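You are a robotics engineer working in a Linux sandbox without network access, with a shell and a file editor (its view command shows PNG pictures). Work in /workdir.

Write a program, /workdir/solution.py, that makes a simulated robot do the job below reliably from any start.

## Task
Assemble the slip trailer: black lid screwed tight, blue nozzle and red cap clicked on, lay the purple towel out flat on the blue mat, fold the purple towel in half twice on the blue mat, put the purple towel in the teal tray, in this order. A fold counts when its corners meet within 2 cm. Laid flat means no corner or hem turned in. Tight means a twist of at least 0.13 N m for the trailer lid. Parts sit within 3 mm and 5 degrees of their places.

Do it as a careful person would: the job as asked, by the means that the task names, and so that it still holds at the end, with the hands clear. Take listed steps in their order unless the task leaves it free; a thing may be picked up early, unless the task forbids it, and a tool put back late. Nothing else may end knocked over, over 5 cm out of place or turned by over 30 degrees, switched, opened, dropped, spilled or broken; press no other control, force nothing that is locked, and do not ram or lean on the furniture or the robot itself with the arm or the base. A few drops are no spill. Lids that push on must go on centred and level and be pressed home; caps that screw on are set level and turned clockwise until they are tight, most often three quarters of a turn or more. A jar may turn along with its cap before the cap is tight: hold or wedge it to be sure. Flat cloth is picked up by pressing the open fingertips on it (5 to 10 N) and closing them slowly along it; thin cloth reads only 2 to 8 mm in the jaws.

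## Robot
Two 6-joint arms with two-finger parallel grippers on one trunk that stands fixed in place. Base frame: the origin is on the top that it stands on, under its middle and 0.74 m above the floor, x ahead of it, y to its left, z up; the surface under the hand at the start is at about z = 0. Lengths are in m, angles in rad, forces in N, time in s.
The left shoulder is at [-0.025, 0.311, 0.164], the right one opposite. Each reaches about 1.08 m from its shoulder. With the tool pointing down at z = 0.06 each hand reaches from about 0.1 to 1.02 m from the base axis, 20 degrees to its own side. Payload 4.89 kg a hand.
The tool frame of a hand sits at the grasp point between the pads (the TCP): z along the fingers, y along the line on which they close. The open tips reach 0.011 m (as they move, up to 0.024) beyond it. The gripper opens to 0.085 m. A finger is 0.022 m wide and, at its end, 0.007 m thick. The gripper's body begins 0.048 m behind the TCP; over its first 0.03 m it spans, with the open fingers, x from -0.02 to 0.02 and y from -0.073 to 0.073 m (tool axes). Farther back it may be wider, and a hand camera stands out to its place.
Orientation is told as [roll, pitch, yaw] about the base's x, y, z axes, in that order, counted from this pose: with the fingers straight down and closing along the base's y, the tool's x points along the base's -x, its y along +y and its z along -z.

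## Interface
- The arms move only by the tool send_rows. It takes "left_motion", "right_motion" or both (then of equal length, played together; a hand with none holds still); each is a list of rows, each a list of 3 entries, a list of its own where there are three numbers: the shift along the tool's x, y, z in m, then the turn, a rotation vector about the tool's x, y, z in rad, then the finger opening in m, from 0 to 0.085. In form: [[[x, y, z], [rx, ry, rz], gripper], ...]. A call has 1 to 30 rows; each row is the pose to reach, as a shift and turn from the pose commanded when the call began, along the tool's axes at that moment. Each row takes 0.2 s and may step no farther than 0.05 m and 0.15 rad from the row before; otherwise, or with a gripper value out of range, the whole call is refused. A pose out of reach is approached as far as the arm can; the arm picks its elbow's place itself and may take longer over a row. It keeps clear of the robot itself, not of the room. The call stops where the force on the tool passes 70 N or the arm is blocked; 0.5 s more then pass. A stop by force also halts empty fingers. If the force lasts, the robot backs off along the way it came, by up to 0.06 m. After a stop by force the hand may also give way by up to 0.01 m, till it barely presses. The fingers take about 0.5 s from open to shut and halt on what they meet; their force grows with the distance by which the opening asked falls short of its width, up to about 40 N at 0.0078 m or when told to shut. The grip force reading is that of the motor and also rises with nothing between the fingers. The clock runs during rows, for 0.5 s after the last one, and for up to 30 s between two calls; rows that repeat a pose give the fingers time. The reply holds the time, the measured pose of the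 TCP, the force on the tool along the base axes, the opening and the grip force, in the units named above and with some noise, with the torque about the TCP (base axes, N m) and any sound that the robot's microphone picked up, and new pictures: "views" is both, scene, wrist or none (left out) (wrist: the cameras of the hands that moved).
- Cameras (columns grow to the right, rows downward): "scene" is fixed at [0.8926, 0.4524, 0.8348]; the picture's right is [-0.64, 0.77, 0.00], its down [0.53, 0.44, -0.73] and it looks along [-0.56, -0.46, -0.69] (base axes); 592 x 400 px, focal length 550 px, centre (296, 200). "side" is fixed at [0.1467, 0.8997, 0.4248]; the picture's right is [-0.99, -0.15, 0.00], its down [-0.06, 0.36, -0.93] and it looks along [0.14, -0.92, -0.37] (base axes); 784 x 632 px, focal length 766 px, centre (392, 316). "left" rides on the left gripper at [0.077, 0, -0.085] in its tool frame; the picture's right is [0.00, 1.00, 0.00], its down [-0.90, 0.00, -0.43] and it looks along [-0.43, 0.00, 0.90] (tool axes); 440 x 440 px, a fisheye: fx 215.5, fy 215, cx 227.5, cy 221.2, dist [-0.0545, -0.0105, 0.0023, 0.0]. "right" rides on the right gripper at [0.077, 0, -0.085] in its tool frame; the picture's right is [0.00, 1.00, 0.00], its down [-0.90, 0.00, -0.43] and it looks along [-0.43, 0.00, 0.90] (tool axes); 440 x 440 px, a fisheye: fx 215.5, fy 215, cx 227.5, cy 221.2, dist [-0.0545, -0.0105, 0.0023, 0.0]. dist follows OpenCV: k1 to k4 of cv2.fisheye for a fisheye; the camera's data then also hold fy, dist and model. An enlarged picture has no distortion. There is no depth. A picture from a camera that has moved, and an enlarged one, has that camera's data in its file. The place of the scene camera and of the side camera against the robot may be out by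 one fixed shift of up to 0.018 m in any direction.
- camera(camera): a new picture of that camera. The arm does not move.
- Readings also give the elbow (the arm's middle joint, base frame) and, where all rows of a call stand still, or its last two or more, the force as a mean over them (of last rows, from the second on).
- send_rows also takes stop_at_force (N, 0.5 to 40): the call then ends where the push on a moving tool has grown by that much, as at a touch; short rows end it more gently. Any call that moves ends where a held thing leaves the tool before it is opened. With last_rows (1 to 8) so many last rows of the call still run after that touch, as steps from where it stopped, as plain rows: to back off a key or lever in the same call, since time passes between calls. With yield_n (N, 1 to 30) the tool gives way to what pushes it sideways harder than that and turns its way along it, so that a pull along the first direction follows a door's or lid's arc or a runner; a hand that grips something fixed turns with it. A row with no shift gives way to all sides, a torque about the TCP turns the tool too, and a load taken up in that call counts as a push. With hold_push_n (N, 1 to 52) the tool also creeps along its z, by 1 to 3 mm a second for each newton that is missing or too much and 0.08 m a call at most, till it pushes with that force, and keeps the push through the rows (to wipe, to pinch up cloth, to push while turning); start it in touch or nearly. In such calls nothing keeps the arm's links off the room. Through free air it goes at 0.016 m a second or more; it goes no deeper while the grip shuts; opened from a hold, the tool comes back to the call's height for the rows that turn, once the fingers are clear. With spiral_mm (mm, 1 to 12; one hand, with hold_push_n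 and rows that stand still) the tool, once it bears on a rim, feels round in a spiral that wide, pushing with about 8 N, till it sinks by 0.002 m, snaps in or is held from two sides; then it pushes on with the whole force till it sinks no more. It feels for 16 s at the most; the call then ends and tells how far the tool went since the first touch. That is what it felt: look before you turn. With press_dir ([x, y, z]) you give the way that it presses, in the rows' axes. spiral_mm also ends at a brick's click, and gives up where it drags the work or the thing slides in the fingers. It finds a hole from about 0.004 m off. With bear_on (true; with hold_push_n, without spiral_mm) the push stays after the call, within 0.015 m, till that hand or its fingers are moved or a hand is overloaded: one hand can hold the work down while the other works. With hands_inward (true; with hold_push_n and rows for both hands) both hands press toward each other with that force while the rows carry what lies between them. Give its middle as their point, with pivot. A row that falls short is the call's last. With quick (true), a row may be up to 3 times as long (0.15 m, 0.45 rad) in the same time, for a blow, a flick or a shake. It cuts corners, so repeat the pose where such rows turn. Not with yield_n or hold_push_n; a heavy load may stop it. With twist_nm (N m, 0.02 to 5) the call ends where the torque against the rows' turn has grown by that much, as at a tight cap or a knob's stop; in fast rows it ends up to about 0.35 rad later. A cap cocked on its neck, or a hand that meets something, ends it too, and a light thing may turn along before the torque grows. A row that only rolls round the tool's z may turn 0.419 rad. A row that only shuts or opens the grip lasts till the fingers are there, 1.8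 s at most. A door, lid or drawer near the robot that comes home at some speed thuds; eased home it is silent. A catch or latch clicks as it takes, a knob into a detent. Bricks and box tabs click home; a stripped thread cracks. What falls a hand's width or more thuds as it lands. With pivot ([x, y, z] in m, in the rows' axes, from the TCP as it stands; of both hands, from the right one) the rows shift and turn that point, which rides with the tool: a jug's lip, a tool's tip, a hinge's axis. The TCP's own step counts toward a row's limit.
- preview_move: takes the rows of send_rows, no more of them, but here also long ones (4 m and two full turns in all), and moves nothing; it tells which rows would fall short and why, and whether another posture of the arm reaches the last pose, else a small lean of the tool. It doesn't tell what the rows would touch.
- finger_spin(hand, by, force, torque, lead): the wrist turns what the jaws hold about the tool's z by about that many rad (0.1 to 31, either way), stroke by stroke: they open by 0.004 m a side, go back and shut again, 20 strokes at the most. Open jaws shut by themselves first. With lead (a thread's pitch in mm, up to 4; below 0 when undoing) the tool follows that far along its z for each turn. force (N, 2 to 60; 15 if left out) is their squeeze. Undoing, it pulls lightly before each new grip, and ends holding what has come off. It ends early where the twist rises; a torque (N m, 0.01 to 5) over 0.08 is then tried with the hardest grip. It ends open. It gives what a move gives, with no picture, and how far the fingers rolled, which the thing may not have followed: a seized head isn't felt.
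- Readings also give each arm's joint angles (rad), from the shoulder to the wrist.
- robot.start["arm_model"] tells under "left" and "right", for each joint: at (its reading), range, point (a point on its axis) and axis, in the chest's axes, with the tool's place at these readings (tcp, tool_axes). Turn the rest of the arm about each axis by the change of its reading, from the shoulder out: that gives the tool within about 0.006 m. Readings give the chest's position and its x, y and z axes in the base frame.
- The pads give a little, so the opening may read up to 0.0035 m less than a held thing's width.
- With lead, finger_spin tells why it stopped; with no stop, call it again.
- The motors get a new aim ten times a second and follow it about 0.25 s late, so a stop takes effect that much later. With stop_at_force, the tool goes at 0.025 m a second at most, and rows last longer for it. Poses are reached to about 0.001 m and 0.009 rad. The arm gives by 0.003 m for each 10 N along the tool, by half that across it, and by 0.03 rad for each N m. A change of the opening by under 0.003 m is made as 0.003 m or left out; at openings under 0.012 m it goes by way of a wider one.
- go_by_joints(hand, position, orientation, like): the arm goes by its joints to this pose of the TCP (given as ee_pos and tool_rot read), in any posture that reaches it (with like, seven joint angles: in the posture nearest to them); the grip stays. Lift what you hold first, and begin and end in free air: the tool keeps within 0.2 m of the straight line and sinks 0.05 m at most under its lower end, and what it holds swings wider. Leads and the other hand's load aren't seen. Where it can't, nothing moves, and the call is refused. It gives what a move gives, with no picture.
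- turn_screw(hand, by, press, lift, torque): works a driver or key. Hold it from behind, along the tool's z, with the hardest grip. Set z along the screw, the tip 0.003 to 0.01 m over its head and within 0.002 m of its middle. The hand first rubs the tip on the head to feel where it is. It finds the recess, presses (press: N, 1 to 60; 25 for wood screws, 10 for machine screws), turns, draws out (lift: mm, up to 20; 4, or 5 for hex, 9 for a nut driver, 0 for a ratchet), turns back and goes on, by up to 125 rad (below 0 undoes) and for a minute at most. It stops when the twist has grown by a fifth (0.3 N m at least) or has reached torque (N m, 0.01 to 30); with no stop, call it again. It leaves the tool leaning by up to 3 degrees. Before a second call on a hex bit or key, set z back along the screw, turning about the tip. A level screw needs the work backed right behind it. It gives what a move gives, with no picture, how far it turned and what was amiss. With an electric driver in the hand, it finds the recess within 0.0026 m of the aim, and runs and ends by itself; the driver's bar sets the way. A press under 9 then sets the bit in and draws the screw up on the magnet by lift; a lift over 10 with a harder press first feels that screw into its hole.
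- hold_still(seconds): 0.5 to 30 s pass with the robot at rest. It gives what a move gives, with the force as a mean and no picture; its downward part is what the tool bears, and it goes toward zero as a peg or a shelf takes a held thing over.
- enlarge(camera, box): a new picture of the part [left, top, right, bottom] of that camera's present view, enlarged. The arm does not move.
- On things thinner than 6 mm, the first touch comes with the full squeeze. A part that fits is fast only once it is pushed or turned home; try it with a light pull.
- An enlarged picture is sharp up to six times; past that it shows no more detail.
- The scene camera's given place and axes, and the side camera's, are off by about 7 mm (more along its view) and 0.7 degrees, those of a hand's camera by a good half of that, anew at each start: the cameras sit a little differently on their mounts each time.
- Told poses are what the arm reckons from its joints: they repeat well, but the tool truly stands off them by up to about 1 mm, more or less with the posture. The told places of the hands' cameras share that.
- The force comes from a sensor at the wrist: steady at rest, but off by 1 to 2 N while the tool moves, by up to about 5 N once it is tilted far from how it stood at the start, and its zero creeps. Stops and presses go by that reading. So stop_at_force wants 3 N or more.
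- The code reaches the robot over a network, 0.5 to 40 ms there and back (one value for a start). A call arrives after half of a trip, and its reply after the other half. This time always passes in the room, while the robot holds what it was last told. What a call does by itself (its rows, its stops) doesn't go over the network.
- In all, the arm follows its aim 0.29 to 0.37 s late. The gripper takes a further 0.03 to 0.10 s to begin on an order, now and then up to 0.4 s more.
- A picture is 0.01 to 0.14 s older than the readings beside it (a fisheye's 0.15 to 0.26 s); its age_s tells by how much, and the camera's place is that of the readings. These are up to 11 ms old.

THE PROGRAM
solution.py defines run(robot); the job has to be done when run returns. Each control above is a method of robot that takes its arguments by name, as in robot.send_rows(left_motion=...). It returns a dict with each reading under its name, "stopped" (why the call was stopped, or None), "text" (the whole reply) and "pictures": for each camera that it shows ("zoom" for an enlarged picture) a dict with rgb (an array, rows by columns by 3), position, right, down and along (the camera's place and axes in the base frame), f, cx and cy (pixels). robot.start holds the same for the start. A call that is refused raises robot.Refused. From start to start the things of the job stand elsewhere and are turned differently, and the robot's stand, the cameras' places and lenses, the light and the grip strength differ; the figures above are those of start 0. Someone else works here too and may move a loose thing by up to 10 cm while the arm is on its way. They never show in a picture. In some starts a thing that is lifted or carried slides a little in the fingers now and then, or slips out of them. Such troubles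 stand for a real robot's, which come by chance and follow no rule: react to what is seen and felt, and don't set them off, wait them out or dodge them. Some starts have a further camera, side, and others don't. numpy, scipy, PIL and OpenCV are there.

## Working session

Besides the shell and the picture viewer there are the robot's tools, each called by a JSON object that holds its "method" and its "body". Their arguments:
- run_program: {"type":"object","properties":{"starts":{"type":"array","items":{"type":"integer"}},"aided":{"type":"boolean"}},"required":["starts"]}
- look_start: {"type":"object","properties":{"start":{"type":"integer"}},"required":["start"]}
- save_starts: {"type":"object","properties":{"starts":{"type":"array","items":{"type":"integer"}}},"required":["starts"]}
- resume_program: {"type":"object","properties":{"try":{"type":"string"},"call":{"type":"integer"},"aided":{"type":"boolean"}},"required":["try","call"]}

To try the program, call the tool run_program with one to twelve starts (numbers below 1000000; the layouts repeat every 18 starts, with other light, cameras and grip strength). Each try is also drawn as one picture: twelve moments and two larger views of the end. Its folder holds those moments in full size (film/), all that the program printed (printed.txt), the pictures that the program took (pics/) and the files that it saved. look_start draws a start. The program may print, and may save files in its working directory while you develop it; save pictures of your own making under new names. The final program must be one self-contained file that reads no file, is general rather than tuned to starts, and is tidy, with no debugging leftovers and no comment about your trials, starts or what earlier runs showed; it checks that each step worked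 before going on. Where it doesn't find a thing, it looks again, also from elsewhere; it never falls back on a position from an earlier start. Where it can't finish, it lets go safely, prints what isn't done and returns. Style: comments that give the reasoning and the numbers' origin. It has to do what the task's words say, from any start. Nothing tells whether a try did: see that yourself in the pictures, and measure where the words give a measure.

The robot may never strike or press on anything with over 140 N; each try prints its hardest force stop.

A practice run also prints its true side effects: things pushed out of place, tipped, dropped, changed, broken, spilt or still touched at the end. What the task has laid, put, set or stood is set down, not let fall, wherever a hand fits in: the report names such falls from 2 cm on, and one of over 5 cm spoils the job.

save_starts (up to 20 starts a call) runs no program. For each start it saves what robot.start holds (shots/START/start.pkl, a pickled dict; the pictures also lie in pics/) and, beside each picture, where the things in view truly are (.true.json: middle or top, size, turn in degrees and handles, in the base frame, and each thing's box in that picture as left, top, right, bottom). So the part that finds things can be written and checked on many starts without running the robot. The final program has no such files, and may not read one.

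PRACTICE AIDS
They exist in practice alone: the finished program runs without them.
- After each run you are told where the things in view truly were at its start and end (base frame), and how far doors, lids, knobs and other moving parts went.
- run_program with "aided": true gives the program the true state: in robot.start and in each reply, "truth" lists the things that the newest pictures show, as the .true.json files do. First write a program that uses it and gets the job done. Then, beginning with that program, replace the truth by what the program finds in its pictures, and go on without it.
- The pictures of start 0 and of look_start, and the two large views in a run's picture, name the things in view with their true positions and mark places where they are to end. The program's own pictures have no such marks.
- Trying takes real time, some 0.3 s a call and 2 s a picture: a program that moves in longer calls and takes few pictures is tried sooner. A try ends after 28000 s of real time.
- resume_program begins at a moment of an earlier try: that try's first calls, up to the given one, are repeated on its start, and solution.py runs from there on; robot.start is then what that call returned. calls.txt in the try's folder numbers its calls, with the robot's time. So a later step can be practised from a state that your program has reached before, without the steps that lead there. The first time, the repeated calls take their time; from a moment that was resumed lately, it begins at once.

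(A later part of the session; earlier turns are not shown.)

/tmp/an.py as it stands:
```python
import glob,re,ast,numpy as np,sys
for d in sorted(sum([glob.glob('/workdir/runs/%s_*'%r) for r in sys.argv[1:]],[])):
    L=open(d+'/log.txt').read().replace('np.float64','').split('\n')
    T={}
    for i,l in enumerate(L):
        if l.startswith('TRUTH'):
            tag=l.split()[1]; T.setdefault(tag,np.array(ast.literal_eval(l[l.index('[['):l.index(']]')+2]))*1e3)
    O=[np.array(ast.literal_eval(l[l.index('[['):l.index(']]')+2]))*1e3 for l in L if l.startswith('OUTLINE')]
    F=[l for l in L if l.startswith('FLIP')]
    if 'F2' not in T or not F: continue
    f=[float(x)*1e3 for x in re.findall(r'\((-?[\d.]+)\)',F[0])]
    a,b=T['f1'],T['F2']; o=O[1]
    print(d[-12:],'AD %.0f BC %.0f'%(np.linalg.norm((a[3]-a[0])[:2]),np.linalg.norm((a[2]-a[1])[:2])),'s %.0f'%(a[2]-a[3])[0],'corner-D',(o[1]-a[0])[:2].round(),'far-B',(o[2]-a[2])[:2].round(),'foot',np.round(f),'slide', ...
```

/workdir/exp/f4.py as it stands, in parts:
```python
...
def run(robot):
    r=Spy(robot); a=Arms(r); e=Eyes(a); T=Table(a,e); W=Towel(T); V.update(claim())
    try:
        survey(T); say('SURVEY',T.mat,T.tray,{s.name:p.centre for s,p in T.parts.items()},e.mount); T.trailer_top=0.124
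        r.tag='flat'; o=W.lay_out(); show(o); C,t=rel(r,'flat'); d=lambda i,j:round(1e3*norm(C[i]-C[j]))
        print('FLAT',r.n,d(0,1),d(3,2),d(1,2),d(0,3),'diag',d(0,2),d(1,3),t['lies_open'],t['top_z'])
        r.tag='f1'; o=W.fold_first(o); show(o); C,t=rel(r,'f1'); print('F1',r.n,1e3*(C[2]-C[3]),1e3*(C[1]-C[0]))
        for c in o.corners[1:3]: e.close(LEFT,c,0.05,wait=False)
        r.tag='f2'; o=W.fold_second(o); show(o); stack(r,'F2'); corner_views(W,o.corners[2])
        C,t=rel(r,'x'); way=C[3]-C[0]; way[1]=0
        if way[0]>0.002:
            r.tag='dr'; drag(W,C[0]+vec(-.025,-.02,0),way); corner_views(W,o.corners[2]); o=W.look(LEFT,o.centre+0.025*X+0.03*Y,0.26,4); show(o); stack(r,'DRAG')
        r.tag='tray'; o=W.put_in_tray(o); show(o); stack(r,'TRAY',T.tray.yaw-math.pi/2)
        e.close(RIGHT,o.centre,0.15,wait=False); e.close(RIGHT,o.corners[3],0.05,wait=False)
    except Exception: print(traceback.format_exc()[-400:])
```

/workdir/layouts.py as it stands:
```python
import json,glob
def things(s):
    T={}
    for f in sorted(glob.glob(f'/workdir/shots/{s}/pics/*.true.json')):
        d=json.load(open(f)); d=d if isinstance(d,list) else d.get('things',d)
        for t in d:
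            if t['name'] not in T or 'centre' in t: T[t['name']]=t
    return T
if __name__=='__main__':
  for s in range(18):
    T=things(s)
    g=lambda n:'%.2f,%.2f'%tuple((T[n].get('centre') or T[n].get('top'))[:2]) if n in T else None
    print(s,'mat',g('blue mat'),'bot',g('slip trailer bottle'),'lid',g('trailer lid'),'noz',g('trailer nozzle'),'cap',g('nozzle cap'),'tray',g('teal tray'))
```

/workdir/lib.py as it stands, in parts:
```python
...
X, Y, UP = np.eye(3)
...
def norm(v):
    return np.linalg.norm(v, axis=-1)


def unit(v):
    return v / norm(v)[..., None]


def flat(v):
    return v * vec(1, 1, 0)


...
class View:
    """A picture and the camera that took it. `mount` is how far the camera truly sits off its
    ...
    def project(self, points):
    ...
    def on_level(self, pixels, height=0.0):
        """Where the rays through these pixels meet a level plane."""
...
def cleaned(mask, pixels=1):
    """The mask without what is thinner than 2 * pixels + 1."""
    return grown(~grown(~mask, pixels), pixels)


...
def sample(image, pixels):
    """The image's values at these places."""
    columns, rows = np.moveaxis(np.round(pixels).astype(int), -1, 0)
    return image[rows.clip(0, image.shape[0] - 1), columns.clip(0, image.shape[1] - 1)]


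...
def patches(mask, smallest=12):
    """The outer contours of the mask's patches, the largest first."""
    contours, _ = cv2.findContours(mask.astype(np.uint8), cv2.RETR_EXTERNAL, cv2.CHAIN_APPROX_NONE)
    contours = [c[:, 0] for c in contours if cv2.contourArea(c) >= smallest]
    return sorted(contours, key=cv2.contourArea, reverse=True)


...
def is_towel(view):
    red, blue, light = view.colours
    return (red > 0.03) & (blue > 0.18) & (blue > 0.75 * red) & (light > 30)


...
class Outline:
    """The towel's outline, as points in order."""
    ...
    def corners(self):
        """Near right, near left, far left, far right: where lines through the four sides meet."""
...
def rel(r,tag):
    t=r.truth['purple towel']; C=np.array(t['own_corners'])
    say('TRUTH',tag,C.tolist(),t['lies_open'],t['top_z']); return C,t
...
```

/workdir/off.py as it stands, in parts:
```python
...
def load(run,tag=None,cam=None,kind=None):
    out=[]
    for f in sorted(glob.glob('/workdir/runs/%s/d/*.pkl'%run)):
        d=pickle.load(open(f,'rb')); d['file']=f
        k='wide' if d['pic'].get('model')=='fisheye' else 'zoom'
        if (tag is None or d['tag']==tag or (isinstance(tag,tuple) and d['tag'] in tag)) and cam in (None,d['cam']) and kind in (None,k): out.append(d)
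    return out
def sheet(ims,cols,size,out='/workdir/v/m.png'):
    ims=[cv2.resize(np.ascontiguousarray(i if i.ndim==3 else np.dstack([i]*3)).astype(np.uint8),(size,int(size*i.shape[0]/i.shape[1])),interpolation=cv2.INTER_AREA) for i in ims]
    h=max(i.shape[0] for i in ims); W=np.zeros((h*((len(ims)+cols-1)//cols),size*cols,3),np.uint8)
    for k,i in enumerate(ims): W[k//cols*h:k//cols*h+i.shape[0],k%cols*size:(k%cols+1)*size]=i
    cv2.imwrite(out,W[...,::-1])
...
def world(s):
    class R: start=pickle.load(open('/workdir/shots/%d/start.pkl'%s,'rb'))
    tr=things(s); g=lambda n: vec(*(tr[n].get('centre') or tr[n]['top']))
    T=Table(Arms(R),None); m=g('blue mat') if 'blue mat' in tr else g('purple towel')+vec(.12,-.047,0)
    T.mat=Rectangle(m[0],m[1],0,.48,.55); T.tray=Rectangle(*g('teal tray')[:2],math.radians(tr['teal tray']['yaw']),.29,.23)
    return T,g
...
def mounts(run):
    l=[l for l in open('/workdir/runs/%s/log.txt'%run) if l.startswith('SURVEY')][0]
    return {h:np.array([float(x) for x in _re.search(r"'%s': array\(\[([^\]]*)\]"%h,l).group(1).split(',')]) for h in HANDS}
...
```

View /workdir/v/m.png

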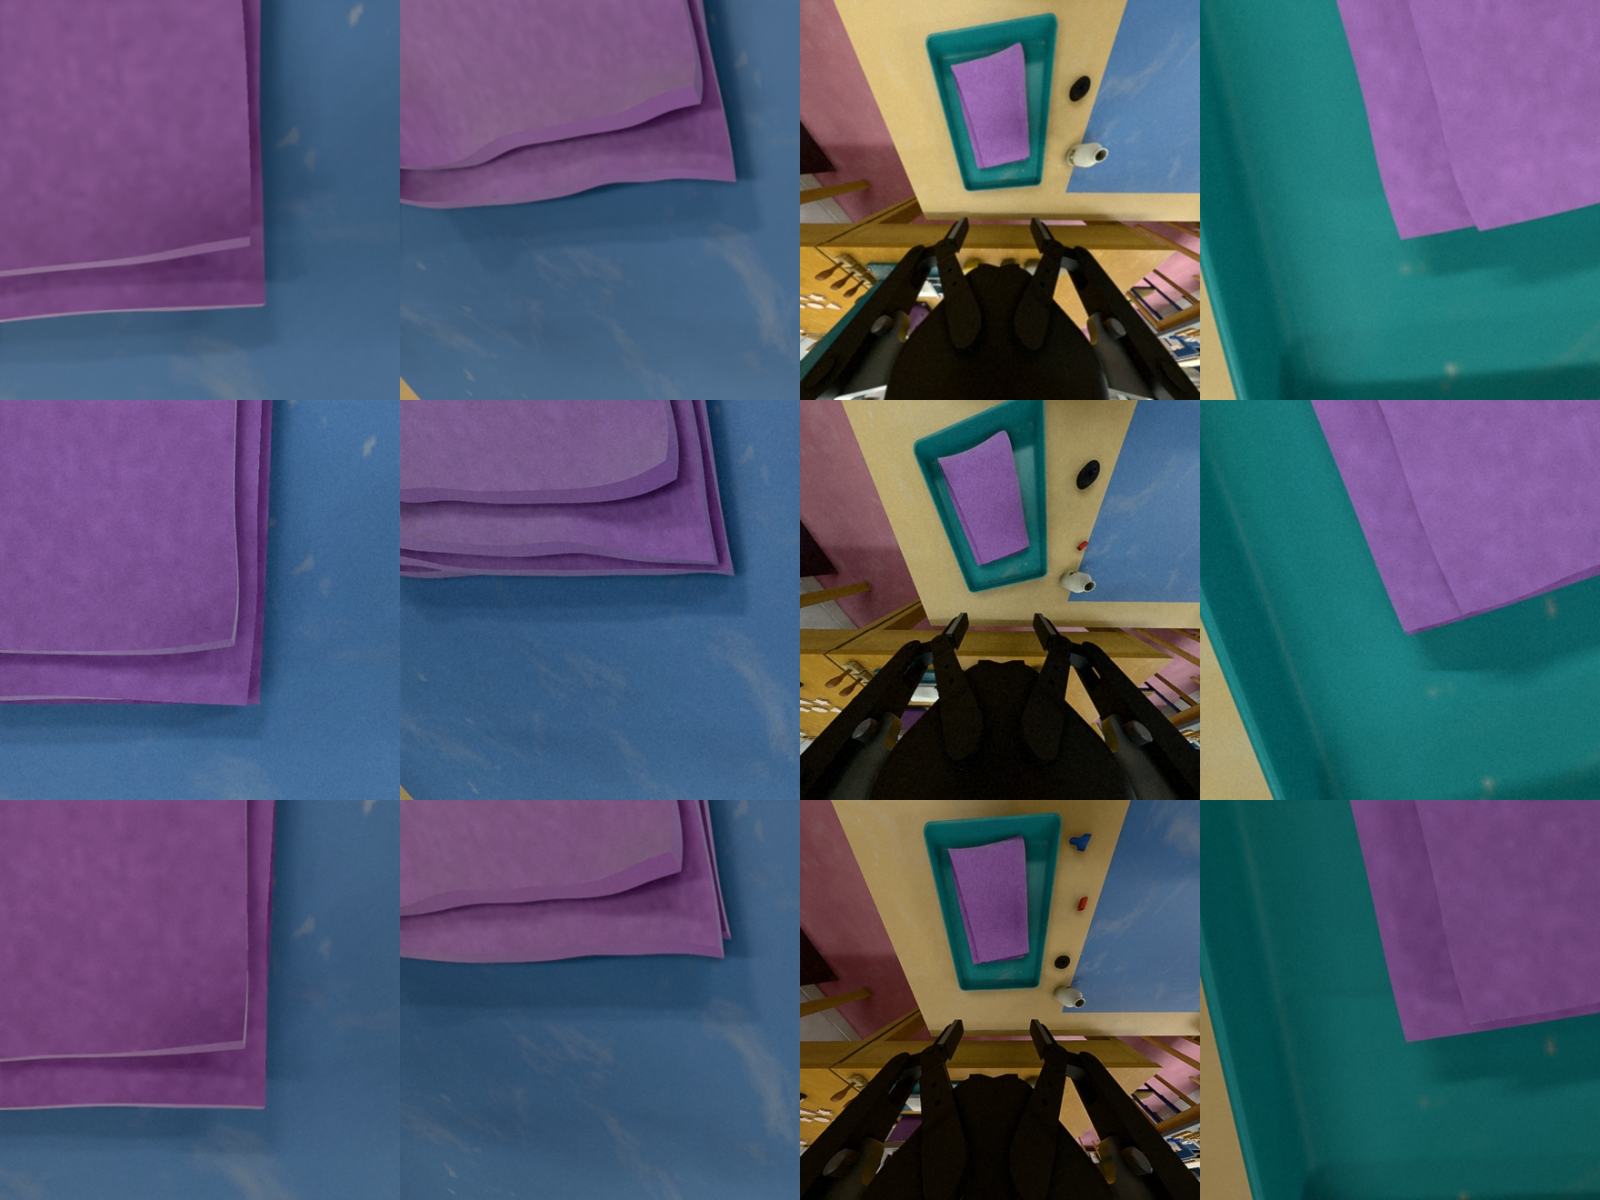

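```bash
cd /workdir && cat > /tmp/fl.py <<'E'
from off import *
ims=[]
runs=sorted(sum([glob.glob('runs/%s_start*'%r) for r in sys.argv[1:]],[]))
for d in runs:
    run=d[5:]
    try: L=load(run,tag='flat',kind='wide',cam='left')
    except Exception: continue
    if len(L)<2: continue
    x=L[-1]; v=View(x['pic'],mounts(run)['left']); t=x['truth']['purple towel']; C=np.array(t['own_corners'])
    px=patches(cleaned(is_towel(v),1),300)[0]; o=Outline(v.on_level(px,0.003))
    gx,gy=np.meshgrid(np.arange(-.05,.03,.0005),np.arange(-.05,.03,.0005)); miss=[]
    for k in range(4):
        c=o.corners[k]; a,b=unit(c-o.corners[k-1]),unit(c-o.corners[(k+1)%4]); P=c+gx[...,None]*a+gy[...,None]*b+0.003*UP
        m=sample(is_towel(v),v.project(P)); inside=(gx<0)&(gy<0)&(gx>-.045)&(gy>-.045); miss.append(round(float((~m[inside]).mean()),2))
        if k>=2: ims.append(sample(v.rgb,v.project(P)))
    print(run,t['lies_open'],t['top_z'],(o.sides*1e3).round(),(o.blunt*1e3).round(),miss,round(o.area,4),'z',(C[:,2]*1e3).round(), 'err',[round(1e3*norm(flat(C)-c).min()) for c in o.corners])
sheet(ims,10,150)
E
PYTHONPATH=. python3 /tmp/fl.py 048 050; cat runs/049_start10/printed.txt | head; grep -n "def run" -A25 exp/f4.py | head -5; ls exp/
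```

```text
VARIANT {}
flat [0.57  0.224 0.025] [ 0.576 -0.155  0.005] 0.95 0.025
spread [0.572 0.225 0.006] [ 0.576 -0.155  0.005] 0.96 0.016
11:def run(robot):
12-    r=Spy(robot); a=Arms(r); e=Eyes(a); T=Table(a,e); W=Towel(T); V.update(claim())
13-    try:
14-        survey(T); say('SURVEY',T.mat,T.tray,{s.name:p.centre for s,p in T.parts.items()},e.mount); T.trailer_top=0.124
15-        r.tag='flat'; o=W.lay_out(); show(o); C,t=rel(r,'flat'); d=lambda i,j:round(1e3*norm(C[i]-C[j]))
claimed
common.py
e1.py
e10.py
e11.py
e12.py
e13.py
e14.py
e15.py
e16.py
e17.py
e18.py
e19.py
e2.py
e20.py
e21.py
e22.py
e23.py
e24.py
e25.py
e26.py
e27.py
e28.py
e29.py
e3.py
e30.py
e4.py
e5.py
e6.py
e7.py
e8.py
e9.py
f1.py
f2.py
f3.py
f4.py
f5.py
f6.py
queue.jsonTraceback (most recent call last):
  File "/tmp/fl.py", line 1, in <module>
    from off import *
  File "/workdir/off.py", line 4, in <module>
    from lib import *
  File "/workdir/lib.py", line 8, in <module>
    import cv2
ModuleNotFoundError: No module named 'cv2'
```

View /workdir/v/m.png

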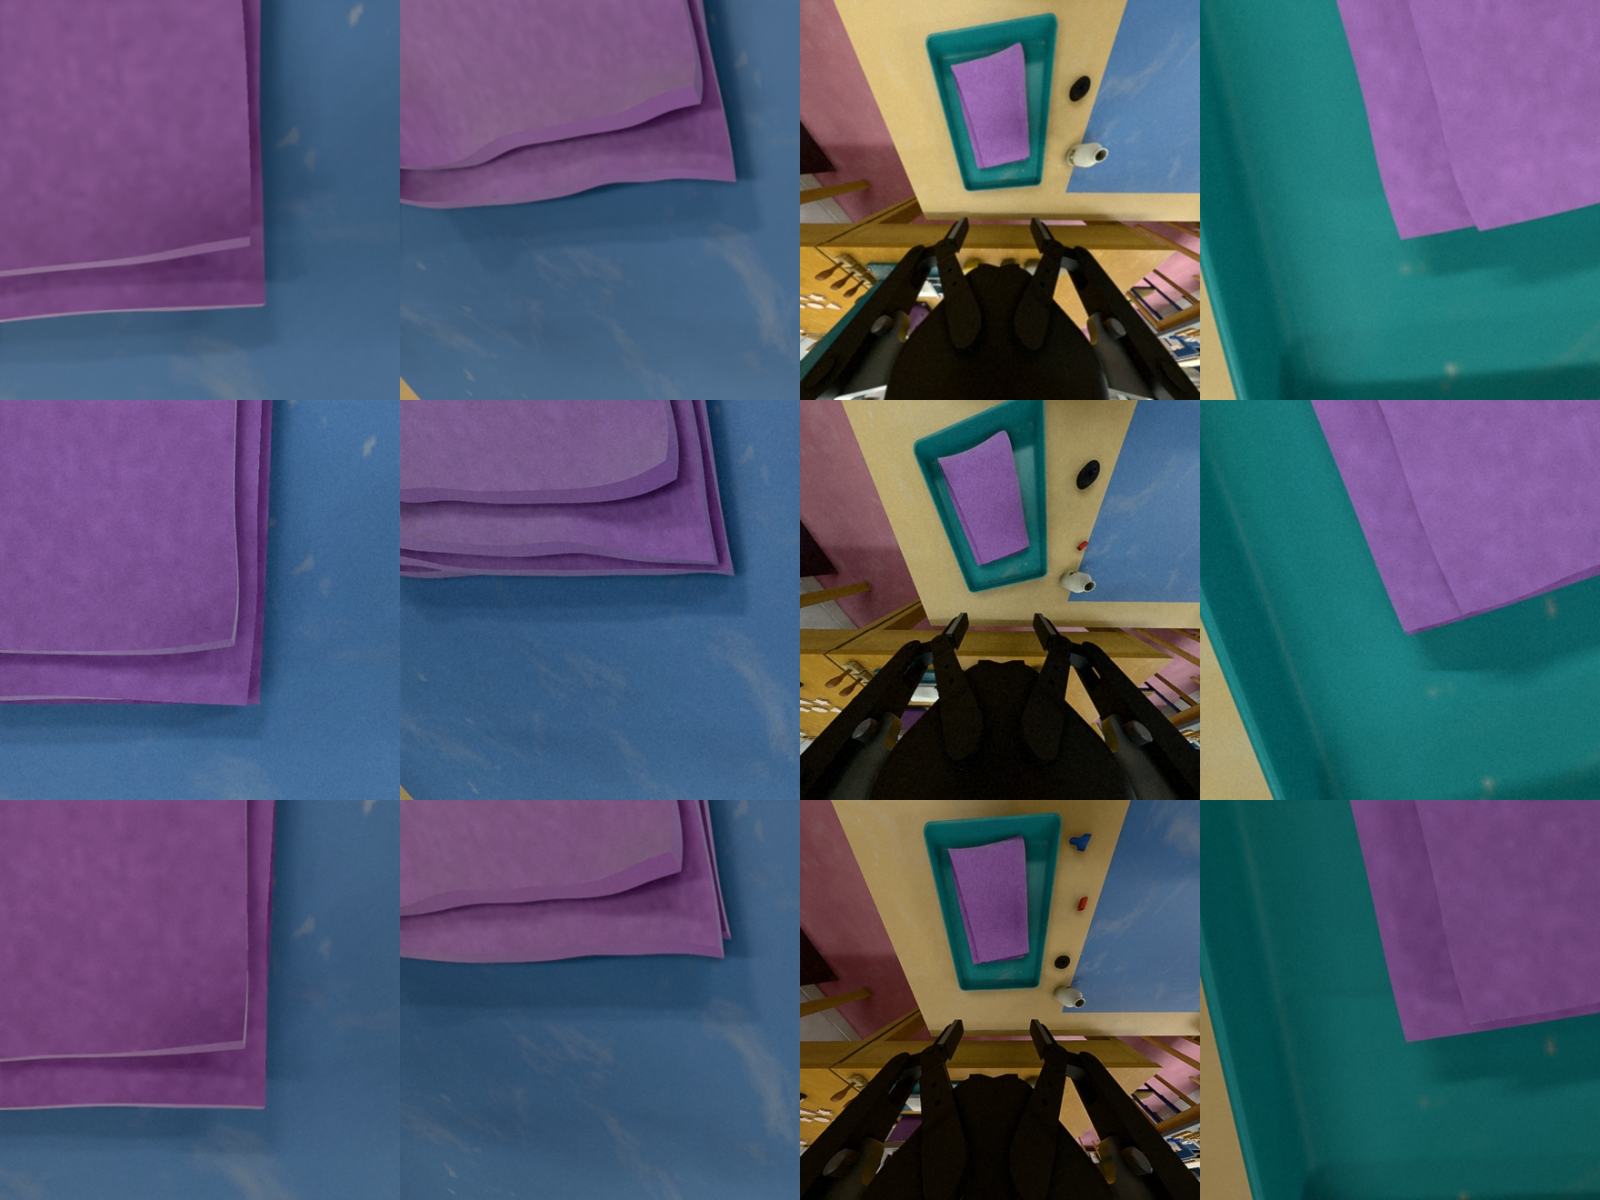

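```bash
cd /workdir && cp /tmp/fl.py an_flat.py && cp /tmp/an.py an_flip.py && python3 an_flat.py 048 050
```

```text
048_start0 0.96 0.019 [395. 266. 389. 257.] [8. 5. 1. 3.] [0.12, 0.05, 0.0, 0.01] 0.1027 z [ 4. 13.  5.  8.] err [7, 11, 14, 8]
048_start1 0.98 0.011 [394. 268. 385. 276.] [13.  7.  3.  1.] [0.2, 0.1, 0.0, 0.0] 0.1055 z [4. 3. 5. 6.] err [11, 7, 8, 8]
048_start10 0.95 0.025 [395. 263. 380. 265.] [10.  5.  7.  3.] [0.17, 0.05, 0.0, 0.01] 0.1023 z [ 3.  4. 25.  5.] err [9, 4, 6, 6]
048_start12 0.98 0.022 [394. 263. 381. 278.] [11.  7.  7.  3.] [0.15, 0.09, 0.0, 0.01] 0.1045 z [ 3.  7. 22.  4.] err [9, 8, 12, 9]
048_start13 0.97 0.012 [393. 262. 383. 276.] [13.  8.  1.  2.] [0.2, 0.09, 0.0, 0.01] 0.1042 z [3. 3. 6. 5.] err [11, 7, 13, 12]
048_start2 0.95 0.015 [394. 269. 386. 258.] [12.  6.  2.  5.] [0.19, 0.06, 0.0, 0.02] 0.1024 z [6. 3. 7. 7.] err [11, 6, 9, 11]
048_start3 0.96 0.016 [394. 272. 391. 263.] [11.  7.  2.  4.] [0.16, 0.08, 0.0, 0.02] 0.1049 z [3. 3. 5. 6.] err [11, 10, 6, 9]
048_start4 0.98 0.011 [391. 266. 382. 268.] [12.  7.  2.  2.] [0.18, 0.09, 0.0, 0.0] 0.1031 z [3. 3. 9. 6.] err [8, 5, 8, 11]
048_start7 0.97 0.013 [391. 266. 381. 266.] [13.  5.  3.  2.] [0.21, 0.07, 0.0, 0.0] 0.1026 z [ 5. 13.  9.  8.] err [10, 6, 8, 9]
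048_start9 0.97 0.013 [394. 267. 388. 276.] [11.  7.  0.  6.] [0.16, 0.07, 0.0, 0.03] 0.1057 z [3. 3. 6. 4.] err [10, 7, 10, 9]
050_start0 0.99 0.01 [393. 265. 385. 276.] [10.  6.  3.  2.] [0.14, 0.08, 0.0, 0.0] 0.1053 z [3. 3. 6. 6.] err [9, 11, 15, 5]
050_start10 0.98 0.011 [392. 266. 385. 273.] [10.  6.  2.  2.] [0.15, 0.09, 0.0, 0.0] 0.1047 z [3. 3. 6. 6.] err [9, 7, 10, 7]
050_start2 0.97 0.013 [390. 266. 382. 276.] [12.  5.  4.  1.] [0.19, 0.08, 0.0, 0.0] 0.1048 z [ 3. 13.  7.  7.] err [11, 10, 11, 8]
050_start3 0.99 0.011 [396. 267. 393. 280.] [9. 5. 2. 3.] [0.1, 0.05, 0.0, 0.01] 0.1078 z [3. 3. 5. 9.] err [8, 9, 9, 8]
050_start9 0.99 0.011 [395. 269. 387. 274.] [9. 7. 3. 2.] [0.14, 0.09, 0.0, 0.0] 0.106 z [3. 3. 6. 8.] err [9, 9, 9, 7]
```

View /workdir/v/m.png

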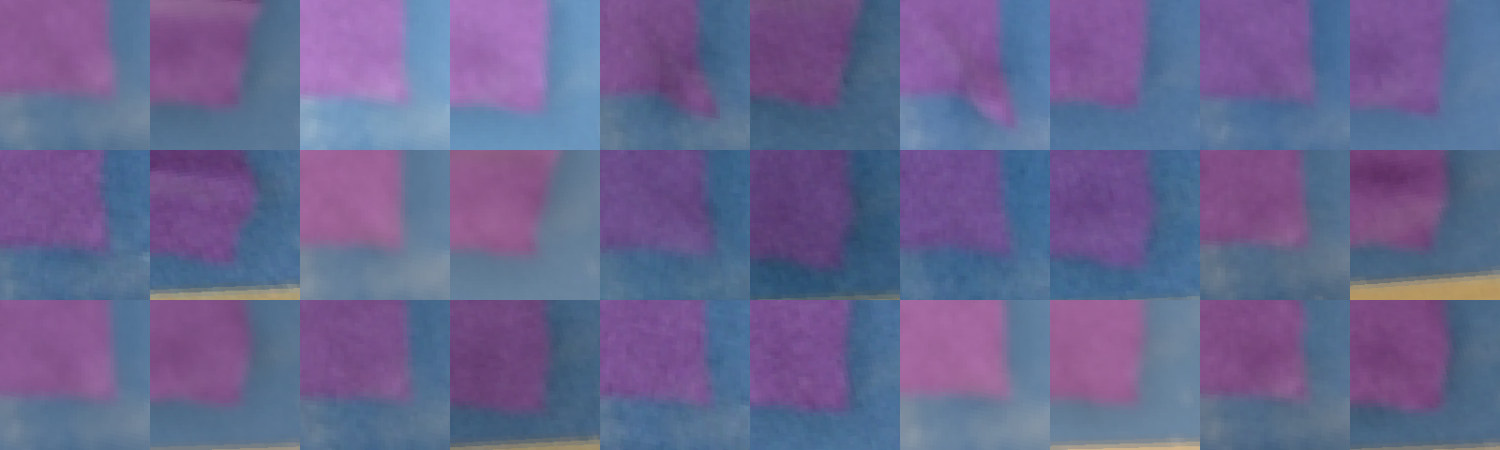

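```bash
cd /workdir && cat fin/e_table.py fin/y_survey.py; grep -h TRAIL runs/04[58]_*/log.txt runs/050_*/log.txt | awk '{printf "%.3f ", $NF}'
```

```text
# ---------------------------------------------------------------------------------------------
# What stands on the table, and how much room it leaves the hand
# ---------------------------------------------------------------------------------------------

PARKED = {LEFT: Pose(vec(0.38, 0.55, 0.35), down()), RIGHT: Pose(vec(0.45, -0.5, 0.33), down())}
ROBOT_FEET = vec([0.02, 0, 0.05], [0.06, -0.42, 0.08], [0.06, 0.42, 0.08])  # x, y, radius
TRAY_HEIGHT, TRAY_FLOOR, HEAP_HEIGHT = 0.04, 0.004, 0.075


def hand_balls(gap):
    """Balls (x, y, z, radius) in the tool frame that cover fingers, links, body and camera.
    The first four are the fingertips."""
    tip, half = fingertip(gap), gap / 2
    balls = [(x, side * (half + 0.0035), tip - 0.004, 0.005) for x in (-0.007, 0.007) for side in (-1, 1)]
    for side in (-1, 1):
        balls += [(0, side * (half + 0.005), tip - 0.02, 0.011),
                  (0, side * (half + 0.014), tip - 0.042, 0.015),
                  (0, side * (0.047 + 0.12 * gap), -0.065, 0.019)]
    balls += [(0, 0, z, 0.038) for z in (-0.11, -0.15, -0.19)]
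    return np.array(balls + [(0, 0, -0.065, 0.022), (*CAMERA_PLACE, 0.024)])


class Table:
    """The things seen so far, and the ways of the right hand among them."""

    def __init__(self, arms, eyes):
        self.arms, self.eyes = arms, eyes
        self.mat = self.tray = None
        self.heap = np.zeros((0, 3))  # points on the towel's outline
        self.parts = {}  # shape -> Part, for those that stand or lie on the table
        self.trailer_top = BOTTLE.length

    def holds(self, point):
        """Whether a point is in the working area: the mat, and the table to its right."""
        return (0 < point[0] < self.mat.corner(1, 0)[0] + 0.1
                and -0.72 < point[1] < self.mat.corner(0, 1)[1] + 0.02
                and (norm(ROBOT_FEET[:, :2] - point[:2]) > ROBOT_FEET[:, 2] + 0.02).all())

    def floor_at(self, point):
        return TRAY_FLOOR if self.tray and self.tray.outside(point) < 0 else 0.0

    def obstacles(self, without=None):
        """Upright cylinders (x, y, radius, top). Two huge ones stand for the crowded bench
        beyond the mat and for the laundry to its left."""
        far = 50.0
        found = [(x, y, radius, 0.1 if y else 1.0) for x, y, radius in ROBOT_FEET]
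        found += [(self.mat.corner(1, 0)[0] + 0.1 + far, 0, far, 0.2),
                  (0.4, self.mat.corner(0, 1)[1] + 0.03 + far, far, 0.12)]
        found += [(x, y, 0.02, HEAP_HEIGHT) for x, y, _ in self.heap]
        if self.tray:
            found += [(*self.tray.corner(*side)[:2], 0.004, TRAY_HEIGHT)
                      for s in np.linspace(-1, 1, 30) for side in ((s, 1), (s, -1), (1, s), (-1, s))]
        for shape, part in self.parts.items():
            if shape is without:
                continue
            x, y, z = part.centre
            if shape is BOTTLE:
                found += [(x, y, 0.027, 0.066), (x, y, 0.018, 0.088), (x, y, 0.009, self.trailer_top)]
            else:
                found += [(x, y, max(shape.radius, shape.length / 2), z + shape.length / 2)]
        return np.array(found)

    @staticmethod
    def room(pose, gap, obstacles, hand=RIGHT):
        """The least distance of a hand and its wrist from anything; below zero if the pose
        collides, or if the arm would be folded, stretched or twisted to near its limits."""
        joints = arm_joints(hand, pose)
        if (joints is None or not 0.45 < joints[2] < 2.72 or math.sin(joints[4]) < 0.45
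                or abs(joints[5]) > ROLL_RANGE):
            return -1.0
        balls = hand_balls(gap)
        middles = np.vstack([pose.p + balls[:, :3] @ pose.R.T, arm_shape(hand, joints)[1]])
        radii = np.append(balls[:, 3], [0.065] * 3)
        beside = norm(middles[:, None, :2] - obstacles[:, :2]) - obstacles[:, 2]
        above = middles[:, None, 2] - obstacles[:, 3]
        nearest = np.hypot(np.maximum(beside, 0), np.maximum(above, 0)).min(axis=1)
        # The table cannot have been moved, so only the wrist keeps its distance from it.
        return min((nearest - radii).min(), (middles[-3:, 2] - radii[-3:]).min(),
                   (middles[4:, 2] - radii[4:]).min() + 0.02)

    def go(self, poses, gap=None, without=None, deeper=0.0):
        """Take the right hand to the first of these poses that it can get to, and return that.

        It goes as low as is safe, so that a part which slips out of the fingers falls little."""
        obstacles = self.obstacles(without)
        for goal in itertools.islice(poses, 12):
            heights = []
            for height in (0.07, 0.12, 0.16, 0.2, 0.28):
                way = round_the_base(RIGHT, at_least(self.arms.pose(RIGHT), height), at_least(goal, height))
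                if all(self.room(way(s), gap or 0.04, obstacles) > 0.02 for s in np.linspace(0, 1, 25)):
                    heights.append(height)
            for height in sorted({*heights[:1], *heights[-1:]}) or [0.28]:
                if self.arms.reaches(RIGHT, goal, height, deeper):
                    self.arms.travel(RIGHT, goal, gap, height)
                    return goal
        raise OutOfReach("the right hand finds no way there")

    def joint_travel(self, pose):
        now, then = arm_joints(RIGHT, self.arms.pose(RIGHT)), arm_joints(RIGHT, pose)
        return 0.0 if now is None else abs(then - now).max()

    def look_down(self, point, height=0.14, yaws=None, slant=0.0, gap=None):
        """Bring the right camera above `point`, or `slant` short of it, or as near as it can go."""
        outward, obstacles = unit(flat(point - SHOULDER)), self.obstacles()
        place = CAMERA_PLACE + CAMERA_AXES @ self.eyes.mount[RIGHT][:3]
        options = []
        for yaw, aside, lift in itertools.product(yaws or np.radians(np.arange(0, 360, 20)),
                                                  (0, 0.04, 0.08, 0.12), (0, 0.05)):
            camera = flat(point) - slant * toward(yaw) + aside * outward
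            pose = Pose(camera - flat(down(yaw) @ place) + (height + lift) * UP, down(yaw))
            if self.room(pose, gap or self.arms.opening[RIGHT], obstacles) > 0.012:
                options.append((60 * aside + 10 * lift + 0.3 * self.joint_travel(pose), pose))
        return self.go(best_first(options), gap)

    # -- finding things --

    def find_mat(self, hand):
        """Look at the table from high up, from another place each time, till the mat is seen."""
        for x, y in ((0.47, 0.1), (0.55, 0.2), (0.4, 0.0)):
            self.arms.travel(hand, Pose(vec(x, y, 0.36), down()), OPEN)
            view = self.eyes.wide(hand)
            for pixels in patches(cleaned(is_mat(view), 2), 5000)[:1]:
                box = Rectangle.around(view.on_level(pixels))
                if 0.3 < box.width and box.length < 0.8:
                    if abs(box.yaw) > math.pi / 4:  # its first side is to be the one along x
                        box = Rectangle(box.x, box.y, box.yaw % math.pi - math.pi / 2, box.width, box.length)
                    self.mat = box
                    return view
        raise Trouble("the blue mat is not to be seen")

    def calibrate(self, hand, views):
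        mount, mat, miss = calibrate(views, self.mat)
        if miss > 0.5:
            raise Trouble(f"the {hand} camera's views of the mat do not agree")
        self.eyes.mount[hand], self.mat = mount, mat

    def note_tray(self, view):
        for pixels in patches(cleaned(is_tray(view), 1), 2000):
            box = Rectangle.around(view.on_level(cv2.convexHull(pixels)[:, 0], TRAY_HEIGHT))
            if self.holds(box.centre) and 0.18 < box.width and box.length < 0.34:
                self.tray = box
                return True
        return False

    def note_heap(self, view):
        for pixels in patches(cleaned(is_towel(view), 1), 1000):
            points = view.on_level(thinned(pixels, 30), 0.02)
            if self.holds(points.mean(axis=0)):
                self.heap = np.vstack([points, (points + points.mean(axis=0)) / 2])
                return

    def sightings(self, view, shape):
        """Where this view shows something of the shape's colour and size."""
        boxes = [box for _, box in outlines(view, shape, self.mat, shape.length / 3 if shape is not BOTTLE else 0.045)]
        bottle = self.parts.get(BOTTLE) if shape is not BOTTLE else None
        return [box.centre for box in boxes if self.holds(box.centre)
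                and not (bottle and bottle.outside(view, view.project(box.centre + shape.length / 3 * UP)[None])[0] < 0)]

    def note_things(self, view):
        """Bring the places of the tray and the loose parts up to date from a wide view."""
        self.note_tray(view)
        for shape in list(self.parts):
            places = self.sightings(view, shape)
            if len(places) == 1 and norm(places[0] - flat(self.parts[shape].centre)) > 0.015:
                self.parts[shape] = shape.standing(*places[0][:2])

    def search_views(self):
        """Views that between them cover the working area, the strip beside the mat first."""
        side = self.mat.corner(0, -1)[1]
        for x, y, yaw in ((0.42, side - 0.08, 0.0), (0.55, side - 0.12, 1.3), (0.36, side, -1.3),
                          (0.5, self.mat.y, 0.0), (0.5, -0.55, 0.0), (0.3, self.mat.y, 1.3)):
            try:
                self.go([Pose(vec(x, y, 0.3), down(yaw))], OPEN if self.arms.gap(RIGHT) < 0.005 else None)
            except OutOfReach:
                continue
            yield self.eyes.wide(RIGHT)

    def places(self, shape):
        """Where a part may be: where it was last seen, then wherever a search turns it up."""
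        if shape in self.parts:
            yield flat(self.parts[shape].centre)
        for view in self.search_views():
            self.note_things(view)
            yield from self.sightings(view, shape)


def best_first(options):
    return [pose for _, pose in sorted(options, key=lambda option: option[0])]


def survey(table):
    """Find the mat, calibrate both cameras on its edges, and note what stands where."""
    arms, eyes = table.arms, table.eyes
    arms.travel(RIGHT, PARKED[RIGHT], OPEN)
    views = [table.find_mat(LEFT)]
    for along, across, height, yaw in ((0.4, -0.4, 0.25, 1.5), (0.1, 0.3, 0.15, 1.5), (0.5, -0.3, 0.17, -1.5)):
        arms.travel(LEFT, Pose(table.mat.corner(along, across) + height * UP, down(yaw)), height=0.15)
        views.append(eyes.wide(LEFT))
    table.calibrate(LEFT, views)
    overview = View(views[0].picture, eyes.mount[LEFT])
    table.note_heap(overview)
    arms.travel(LEFT, PARKED[LEFT])

    # The right hand does the fine work, so it also sees one corner from close by, from three sides.
    corner = table.mat.corner(1, -1)
    ahead = heading(corner - SHOULDER)
    views = []
    for yaw in (ahead + 2.0, ahead, ahead - 2.0):
        arms.travel(RIGHT, Pose(corner + 0.06 * toward(yaw) + 0.15 * UP, down(yaw)), height=0.15)
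        views += [eyes.wide(RIGHT), eyes.close(RIGHT, corner, 0.08, wait=False)]
    high = list(itertools.islice(table.search_views(), 1))
    table.calibrate(RIGHT, views + high)
    for view in (overview, View(high[0].picture, eyes.mount[RIGHT])):
        table.note_tray(view)
        for shape in (BOTTLE, LID, NOZZLE, CAP):
            for place in table.sightings(view, shape)[:1]:
                table.parts[shape] = shape.standing(*place[:2])


0.456 0.456 0.437 0.451 0.445 0.448 0.454 0.445 0.455 0.458 0.460 0.456 0.464 0.463 0.458 0.457 0.456 0.457 0.458 0.462 0.459 
```

```bash
cd /workdir && cat fin/g_trailer.py exp/f3.py
```

```text
# ---------------------------------------------------------------------------------------------
# Assembling the slip trailer
# ---------------------------------------------------------------------------------------------

# Heights of each part's open end over the table: level with the top of what it goes onto, and home.
MEETS = {LID: 0.084, NOZZLE: 0.095, CAP: 0.120}
HOME = {LID: 0.070, NOZZLE: 0.086, CAP: 0.104}
ON_THREAD = 0.075  # the lid when it rests on the thread, 10.4 rad from tight at a pitch of 3 mm
STROKE = 5.7  # of the wrist, within its range
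HELD_STROKE = 1.1  # beside the left hand, where the two stay 10 mm apart
HOLD_LEAN = 0.9  # of the left hand: its body is then under the right one's, its camera off the table
TIGHT = 0.2  # N m: the 0.13 asked for, and a margin for the reading's noise
LID_PUSH, SNAP_PUSH = 12, 17  # N. A weak grip of 24 N lets a part slide from about 18 N on.


def upright_at(point, roll):
    """The upright tool at this point, with the last joint at this angle."""
    joints = arm_joints(RIGHT, Pose(point, down()))
    return Pose(point, down(0.0 if joints is None else joints[5] - roll))


class Assembly(Handler):
    def __init__(self, table):
        super().__init__(table)
        self.lid_on = False
        self.tried = None  # the part last pushed on, which a failed try may have left there

    # -- the bottle --

    def find_bottle(self):
        """The bottle's axis to a few tenths of a millimetre, from straight above its dark mouth or
        its lid: seen from there, an error in height makes none in place."""
        table = self.table
        shape, floor = (LID, HOME[LID]) if self.lid_on else (MOUTH, 0.0)
        for point in table.places(BOTTLE):
            for _ in range(4):
                table.look_down(point, table.trailer_top + 0.055)
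                view = self.eyes.close(RIGHT, point + 0.08 * UP, 0.04)
                fits = [fit_outline(view, pixels, lambda x, y: shape.standing(x, y, floor), box[:2], (0.001,) * 2)
                        for pixels, box in outlines(view, shape, table.mat, 0.08)]
                part, miss = min(fits, key=lambda fit: fit[1], default=(None, 1))
                say('bottle', part and part.base, miss, 'nadir', view.position)
                seen = [flat(part.base)] if miss < 0.0012 else table.sightings(self.eyes.wide(RIGHT), BOTTLE)
                if not seen:
                    break
                last, point = point, min(seen, key=lambda place: norm(place - point))
                table.parts[BOTTLE] = BOTTLE.standing(*point[:2])
                if miss < 0.0012 and norm(point - last) < 0.006:
                    return point
        raise Trouble("the bottle is nowhere to be seen")

    def workable(self, point, margin=0.004):
        """Whether the upright hand can turn all round over a bottle at this point."""
        obstacles = self.table.obstacles(BOTTLE)
        return all(self.table.room(upright_at(point + 0.093 * UP, roll), 0.05, obstacles) > margin
                   for roll in np.linspace(-STROKE / 2, STROKE / 2, 20))

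    def shift_bottle(self, suits):
        """Move the bottle to the nearest place that suits. It skims the table, so that it would
        stay on its foot if it slipped."""
        table, arms = self.table, self.arms
        start = self.find_bottle()
        self.pick_anyhow(table.parts[BOTTLE])
        grip, obstacles = arms.pose(RIGHT), table.obstacles()
        for distance, yaw in itertools.product(np.arange(0.0, 0.3, 0.01), YAWS):
            way = np.linspace(0, distance, 8)[:, None] * toward(yaw)
            beside = norm((start + way)[:, None, :2] - obstacles[:, :2]) - obstacles[:, 2] - BOTTLE.radius
            if (beside.min() > min(0.008, beside[0].min() - 1e-6) and suits(start + way[-1])
                    and all(table.room(Pose(grip.p + step, grip.R), 0.05, obstacles) > 0 for step in way)):
                table.parts[BOTTLE] = BOTTLE.standing(*(start + way[-1])[:2])
                arms.shift([RIGHT], 0.006 * UP)
                arms.shift([RIGHT], way[-1], seconds=1 + 10 * distance)
                arms.touch(RIGHT, 0.012, step=0.002)
                self.let_go()
                return self.withdraw()
        raise Trouble("there is no free place for the bottle")

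    # -- putting the parts on --

    def bring_over(self, shape):
        """Take the part and hold it 10 mm above its place."""
        arms = self.arms
        self.take_upright(shape)
        axis = self.find_bottle()
        if not self.workable(axis):
            raise Trouble("the bottle stands where the hand has no room")
        roll = np.clip(arm_joints(RIGHT, arms.pose(RIGHT))[5], -2.4, 2.4)
        R = upright_at(axis + 0.1 * UP, -STROKE / 2 if shape is LID else roll).R
        hover = Pose(axis + INJECT.get(shape.name, 0 * X) + (MEETS[shape] + 0.01) * UP - R @ self.in_hand(), R)
        arms.travel(RIGHT, hover, height=arms.pose(RIGHT).p[2])
        arms.settle(RIGHT, hover, 0.0003)

    def in_hand(self):
        """The held part's open end in the tool frame. The pads centre it along their own line."""
        part, grip = self.held
        return grip.R.T @ (part.base - grip.p) * vec(1, 0, 1)

    def height(self):
        """Of the held part's open end, unless it has slid in the fingers."""
        pose = self.arms.pose(RIGHT)
        return (pose.p + pose.R @ self.in_hand())[2]

    def sink_to(self, height, force):
        return self.arms.touch(RIGHT, self.height() - height, force, step=0.002 if force < 10 else 0.001)

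    def feel_round(self):
        """Let a part that bears on a rim find its way in; tell how far it sank."""
        before = self.height()
        self.arms.send({RIGHT: [(self.arms.pose(RIGHT), 0)] * 2}, hold_push_n=8, spiral_mm=5)
        self.unload()
        return before - self.height()

    def roll_to(self, angle, **options):
        return self.arms.roll(RIGHT, angle - arm_joints(RIGHT, self.arms.pose(RIGHT))[5], **options)

    def start_lid(self):
        """Set the lid on the neck. Where it goes straight on, give it the first stroke too."""
        self.bring_over(LID)
        if not self.sink_to(ON_THREAD - 0.006, 4):
            raise Trouble("the lid did not meet the bottle's neck")
        say('LID touch', self.height())
        if self.height() > (MEETS[LID] + ON_THREAD) / 2 and self.feel_round() > 0.005:
            # It is on the neck, but may sit off the tool's axis. Turning would drag the bottle.
            self.lid_on = True
            self.let_go()
            return self.withdraw()
        before = self.height()
        stopped = self.roll_to(STROKE / 2, step=0.25, hold_push_n=LID_PUSH, twist_nm=TIGHT)
        say('LID sank', before - self.height(), stopped)
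        # On the thread a stroke draws it down by 2.7 mm; on the rim, or cocked, it stays up.
        if stopped or before - self.height() < 0.0014:
            self.roll_to(-STROKE / 2, step=0.25, hold_push_n=5)
            self.unload()
            raise Trouble("the lid did not take the thread")
        self.lid_on = True

    def new_grip(self, roll):
        """Open, turn the wrist to this angle, and take hold of the lid again."""
        held = self.held
        self.let_go()
        self.roll_to(roll)
        self.close(LID, self.arms.opening[RIGHT] - 0.006)
        self.held = held

    def bottle_grips(self, lid_grip):
        """Poses in which the left hand can hold the bottle's body, each with the angle of the right
        wrist at which the two hands stand side by side, their cameras out of the way."""
        table, axis, options = self.table, flat(lid_grip), []
        obstacles = table.obstacles(BOTTLE)
        for aside in np.arange(-1.4, 1.41, 0.1):
            side = heading(SHOULDER * MIRROR[LEFT] - axis) + aside
            R = leaning(toward(side), HOLD_LEAN) @ down(side + math.pi)
            grip = backed(Pose(axis + 0.04 * UP, R), 0.008)
            room = min(table.room(backed(grip, by), OPEN, obstacles, LEFT) for by in (0, 0.05, 0.12))
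            roll = arm_joints(RIGHT, Pose(lid_grip, down(side)))[5]
            if room > 0.003 and abs(roll) + HELD_STROKE / 2 < ROLL_RANGE:
                options.append((abs(aside) - 50 * min(room, 0.02), (grip, roll)))
        return best_first(options)

    def tighten(self):
        """On the table the bottle turns along from about 0.05 N m on, so the left hand holds it."""
        arms = self.arms
        options = self.bottle_grips(arms.pose(RIGHT).p)
        for grip, roll in options[:6]:
            self.new_grip(roll - HELD_STROKE / 2)
            if arms.reaches(LEFT, backed(grip, 0.12)):
                break
        else:
            raise Trouble("the left hand cannot get at the bottle")
        arms.travel(LEFT, backed(grip, 0.12), OPEN)
        try:
            arms.move({LEFT: grip}, seconds=2.0)
            arms.settle(LEFT, grip, 0.001)
            arms.grip([LEFT], 0.07, 0.062, 0.056, 0.052, 0.048, 0.045, 0.045)
            if arms.gap(LEFT) < 0.048:
                raise Trouble("the left hand missed the bottle")
            for _ in range(12):  # enough for the whole thread, had the bottle turned along
                stopped = self.roll_to(roll + HELD_STROKE / 2, step=0.05, twist_nm=TIGHT)
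                say('LID twist', arms.reply["right_torque"], arms.reply["left_torque"], stopped)
                if stopped and "torque" in stopped:
                    return self.let_go()
                self.new_grip(roll - HELD_STROKE / 2)
            raise Trouble("the lid did not come tight")
        finally:
            arms.grip([LEFT], 0.056, 0.07, OPEN, OPEN)
            arms.move({LEFT: backed(arms.pose(LEFT), 0.12)}, seconds=1.5)
            arms.travel(LEFT, PARKED[LEFT])

    def screw_lid(self):
        if not self.lid_on:
            self.start_lid()
        self.table.trailer_top = ON_THREAD + LID.length
        if not self.held:
            lid = LID.standing(*self.find_bottle()[:2], ON_THREAD)
            self.pick(lid, [upright_at(upright_grip(lid, 0).p, -STROKE / 2)])
            self.roll_to(STROKE / 2, step=0.25, hold_push_n=LID_PUSH, twist_nm=TIGHT)
        self.new_grip(-STROKE / 2)
        self.roll_to(STROKE / 2, step=0.25, hold_push_n=LID_PUSH, twist_nm=TIGHT)
        say('LID down', self.height())
        self.tighten()

    def sits(self, shape, axis):
        """Whether the right camera, as it stands, shows the part on the trailer."""
        part = shape.standing(*axis[:2], HOME[shape])
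        view = self.eyes.close(RIGHT, part.centre, 0.035)
        rings = part.rings()[:2]
        inside = (rings + rings.mean(axis=(0, 1))) / 2
        share = sample(shape.colour(view, self.table.mat), view.project(inside)).mean()
        say('sits', shape.name, share)
        return share > 0.4

    def push_on(self, shape):
        """Push the held part on. It snaps home at about 12 N."""
        arms = self.arms
        snaps = arms.snaps
        for _ in range(3):
            if not self.sink_to(HOME[shape] - 0.004, 4):
                raise Trouble(f"the {shape.name} did not meet the trailer")
            say('PRESS touch', self.height())
            self.sink_to(HOME[shape] - 0.004 - SNAP_PUSH * COMPLIANCE, SNAP_PUSH)
            say('PRESS end', self.height(), arms.snaps - snaps)
            if arms.snaps > snaps or self.height() < MEETS[shape] - 0.006:
                break
            self.feel_round()
        else:
            raise Trouble(f"the {shape.name} does not find its seat")
        self.let_go()
        return arms.snaps > snaps

    def press_on(self, shape, axis):
        """A weak grip lets the part slide before it snaps; a fingertip on its top cannot slide."""
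        arms = self.arms
        snaps = arms.snaps
        top = upright_at(axis + (HOME[shape] + shape.length + fingertip(0)) * UP, 0.0)
        hover = self.table.go([Pose(top.p + 0.025 * UP + 0.0035 * top.R[:, 1], top.R)], 0.0)
        arms.settle(RIGHT, hover)
        arms.touch(RIGHT, 0.028, step=0.002)
        arms.touch(RIGHT, 0.02, force=30, step=0.001)
        self.unload()
        return arms.snaps > snaps

    def click_on(self, shape):
        """Tell whether it was heard to snap."""
        if self.tried is shape:
            axis = self.find_bottle()
            if self.sits(shape, axis):
                return self.press_on(shape, axis)
        self.bring_over(shape)
        self.tried = shape
        return self.push_on(shape)

    def add(self, shape):
        table = self.table
        if BOTTLE in table.parts and not self.workable(table.parts[BOTTLE].base):
            self.shift_bottle(lambda place: self.workable(place, 0.012))
        if shape is LID:
            self.screw_lid()
        elif not self.click_on(shape):
            raise Trouble(f"the {shape.name} did not click")
        # Pressing pushes the bottle a few millimetres along; it now stands under the hand.
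        axis = flat(self.arms.pose(RIGHT).p)
        table.parts[BOTTLE], table.trailer_top = BOTTLE.standing(*axis[:2]), HOME[shape] + shape.length
        self.withdraw()
        if shape is not LID and not self.sits(shape, axis):
            raise Trouble(f"the {shape.name} did not stay on")


INJECT={}
def tr(r,*names):
    return [(n[-6:],r.truth[n]['centre'],r.truth[n]['tilt']) for n in names if n in r.truth]
NAME={LID:'trailer lid',NOZZLE:'trailer nozzle',CAP:'nozzle cap',BOTTLE:'slip trailer bottle'}
def run(robot):
    r=Spy(robot); a=Arms(r); e=Eyes(a); T=Table(a,e); A=Assembly(T); v=claim()
    try:
        survey(T); say('SURVEY',T.mat,T.tray,{s.name:p.centre for s,p in T.parts.items()},e.mount); say(list(a.reply))
        for shape in (LID,NOZZLE,CAP):
            r.tag=shape.name; INJECT[shape.name]=1e-3*vec(*v,0)
            for k in range(6):
                try: A.add(shape); break
                except Trouble as t:
                    print('TROUBLE',r.n,t); say('TROUBLE',t); INJECT.clear(); A.free_hand()
            print(shape.name,'t',a.reply['time'],r.n,tr(r,NAME[shape],NAME[BOTTLE]))
    except Exception: print(traceback.format_exc()[-700:])
```

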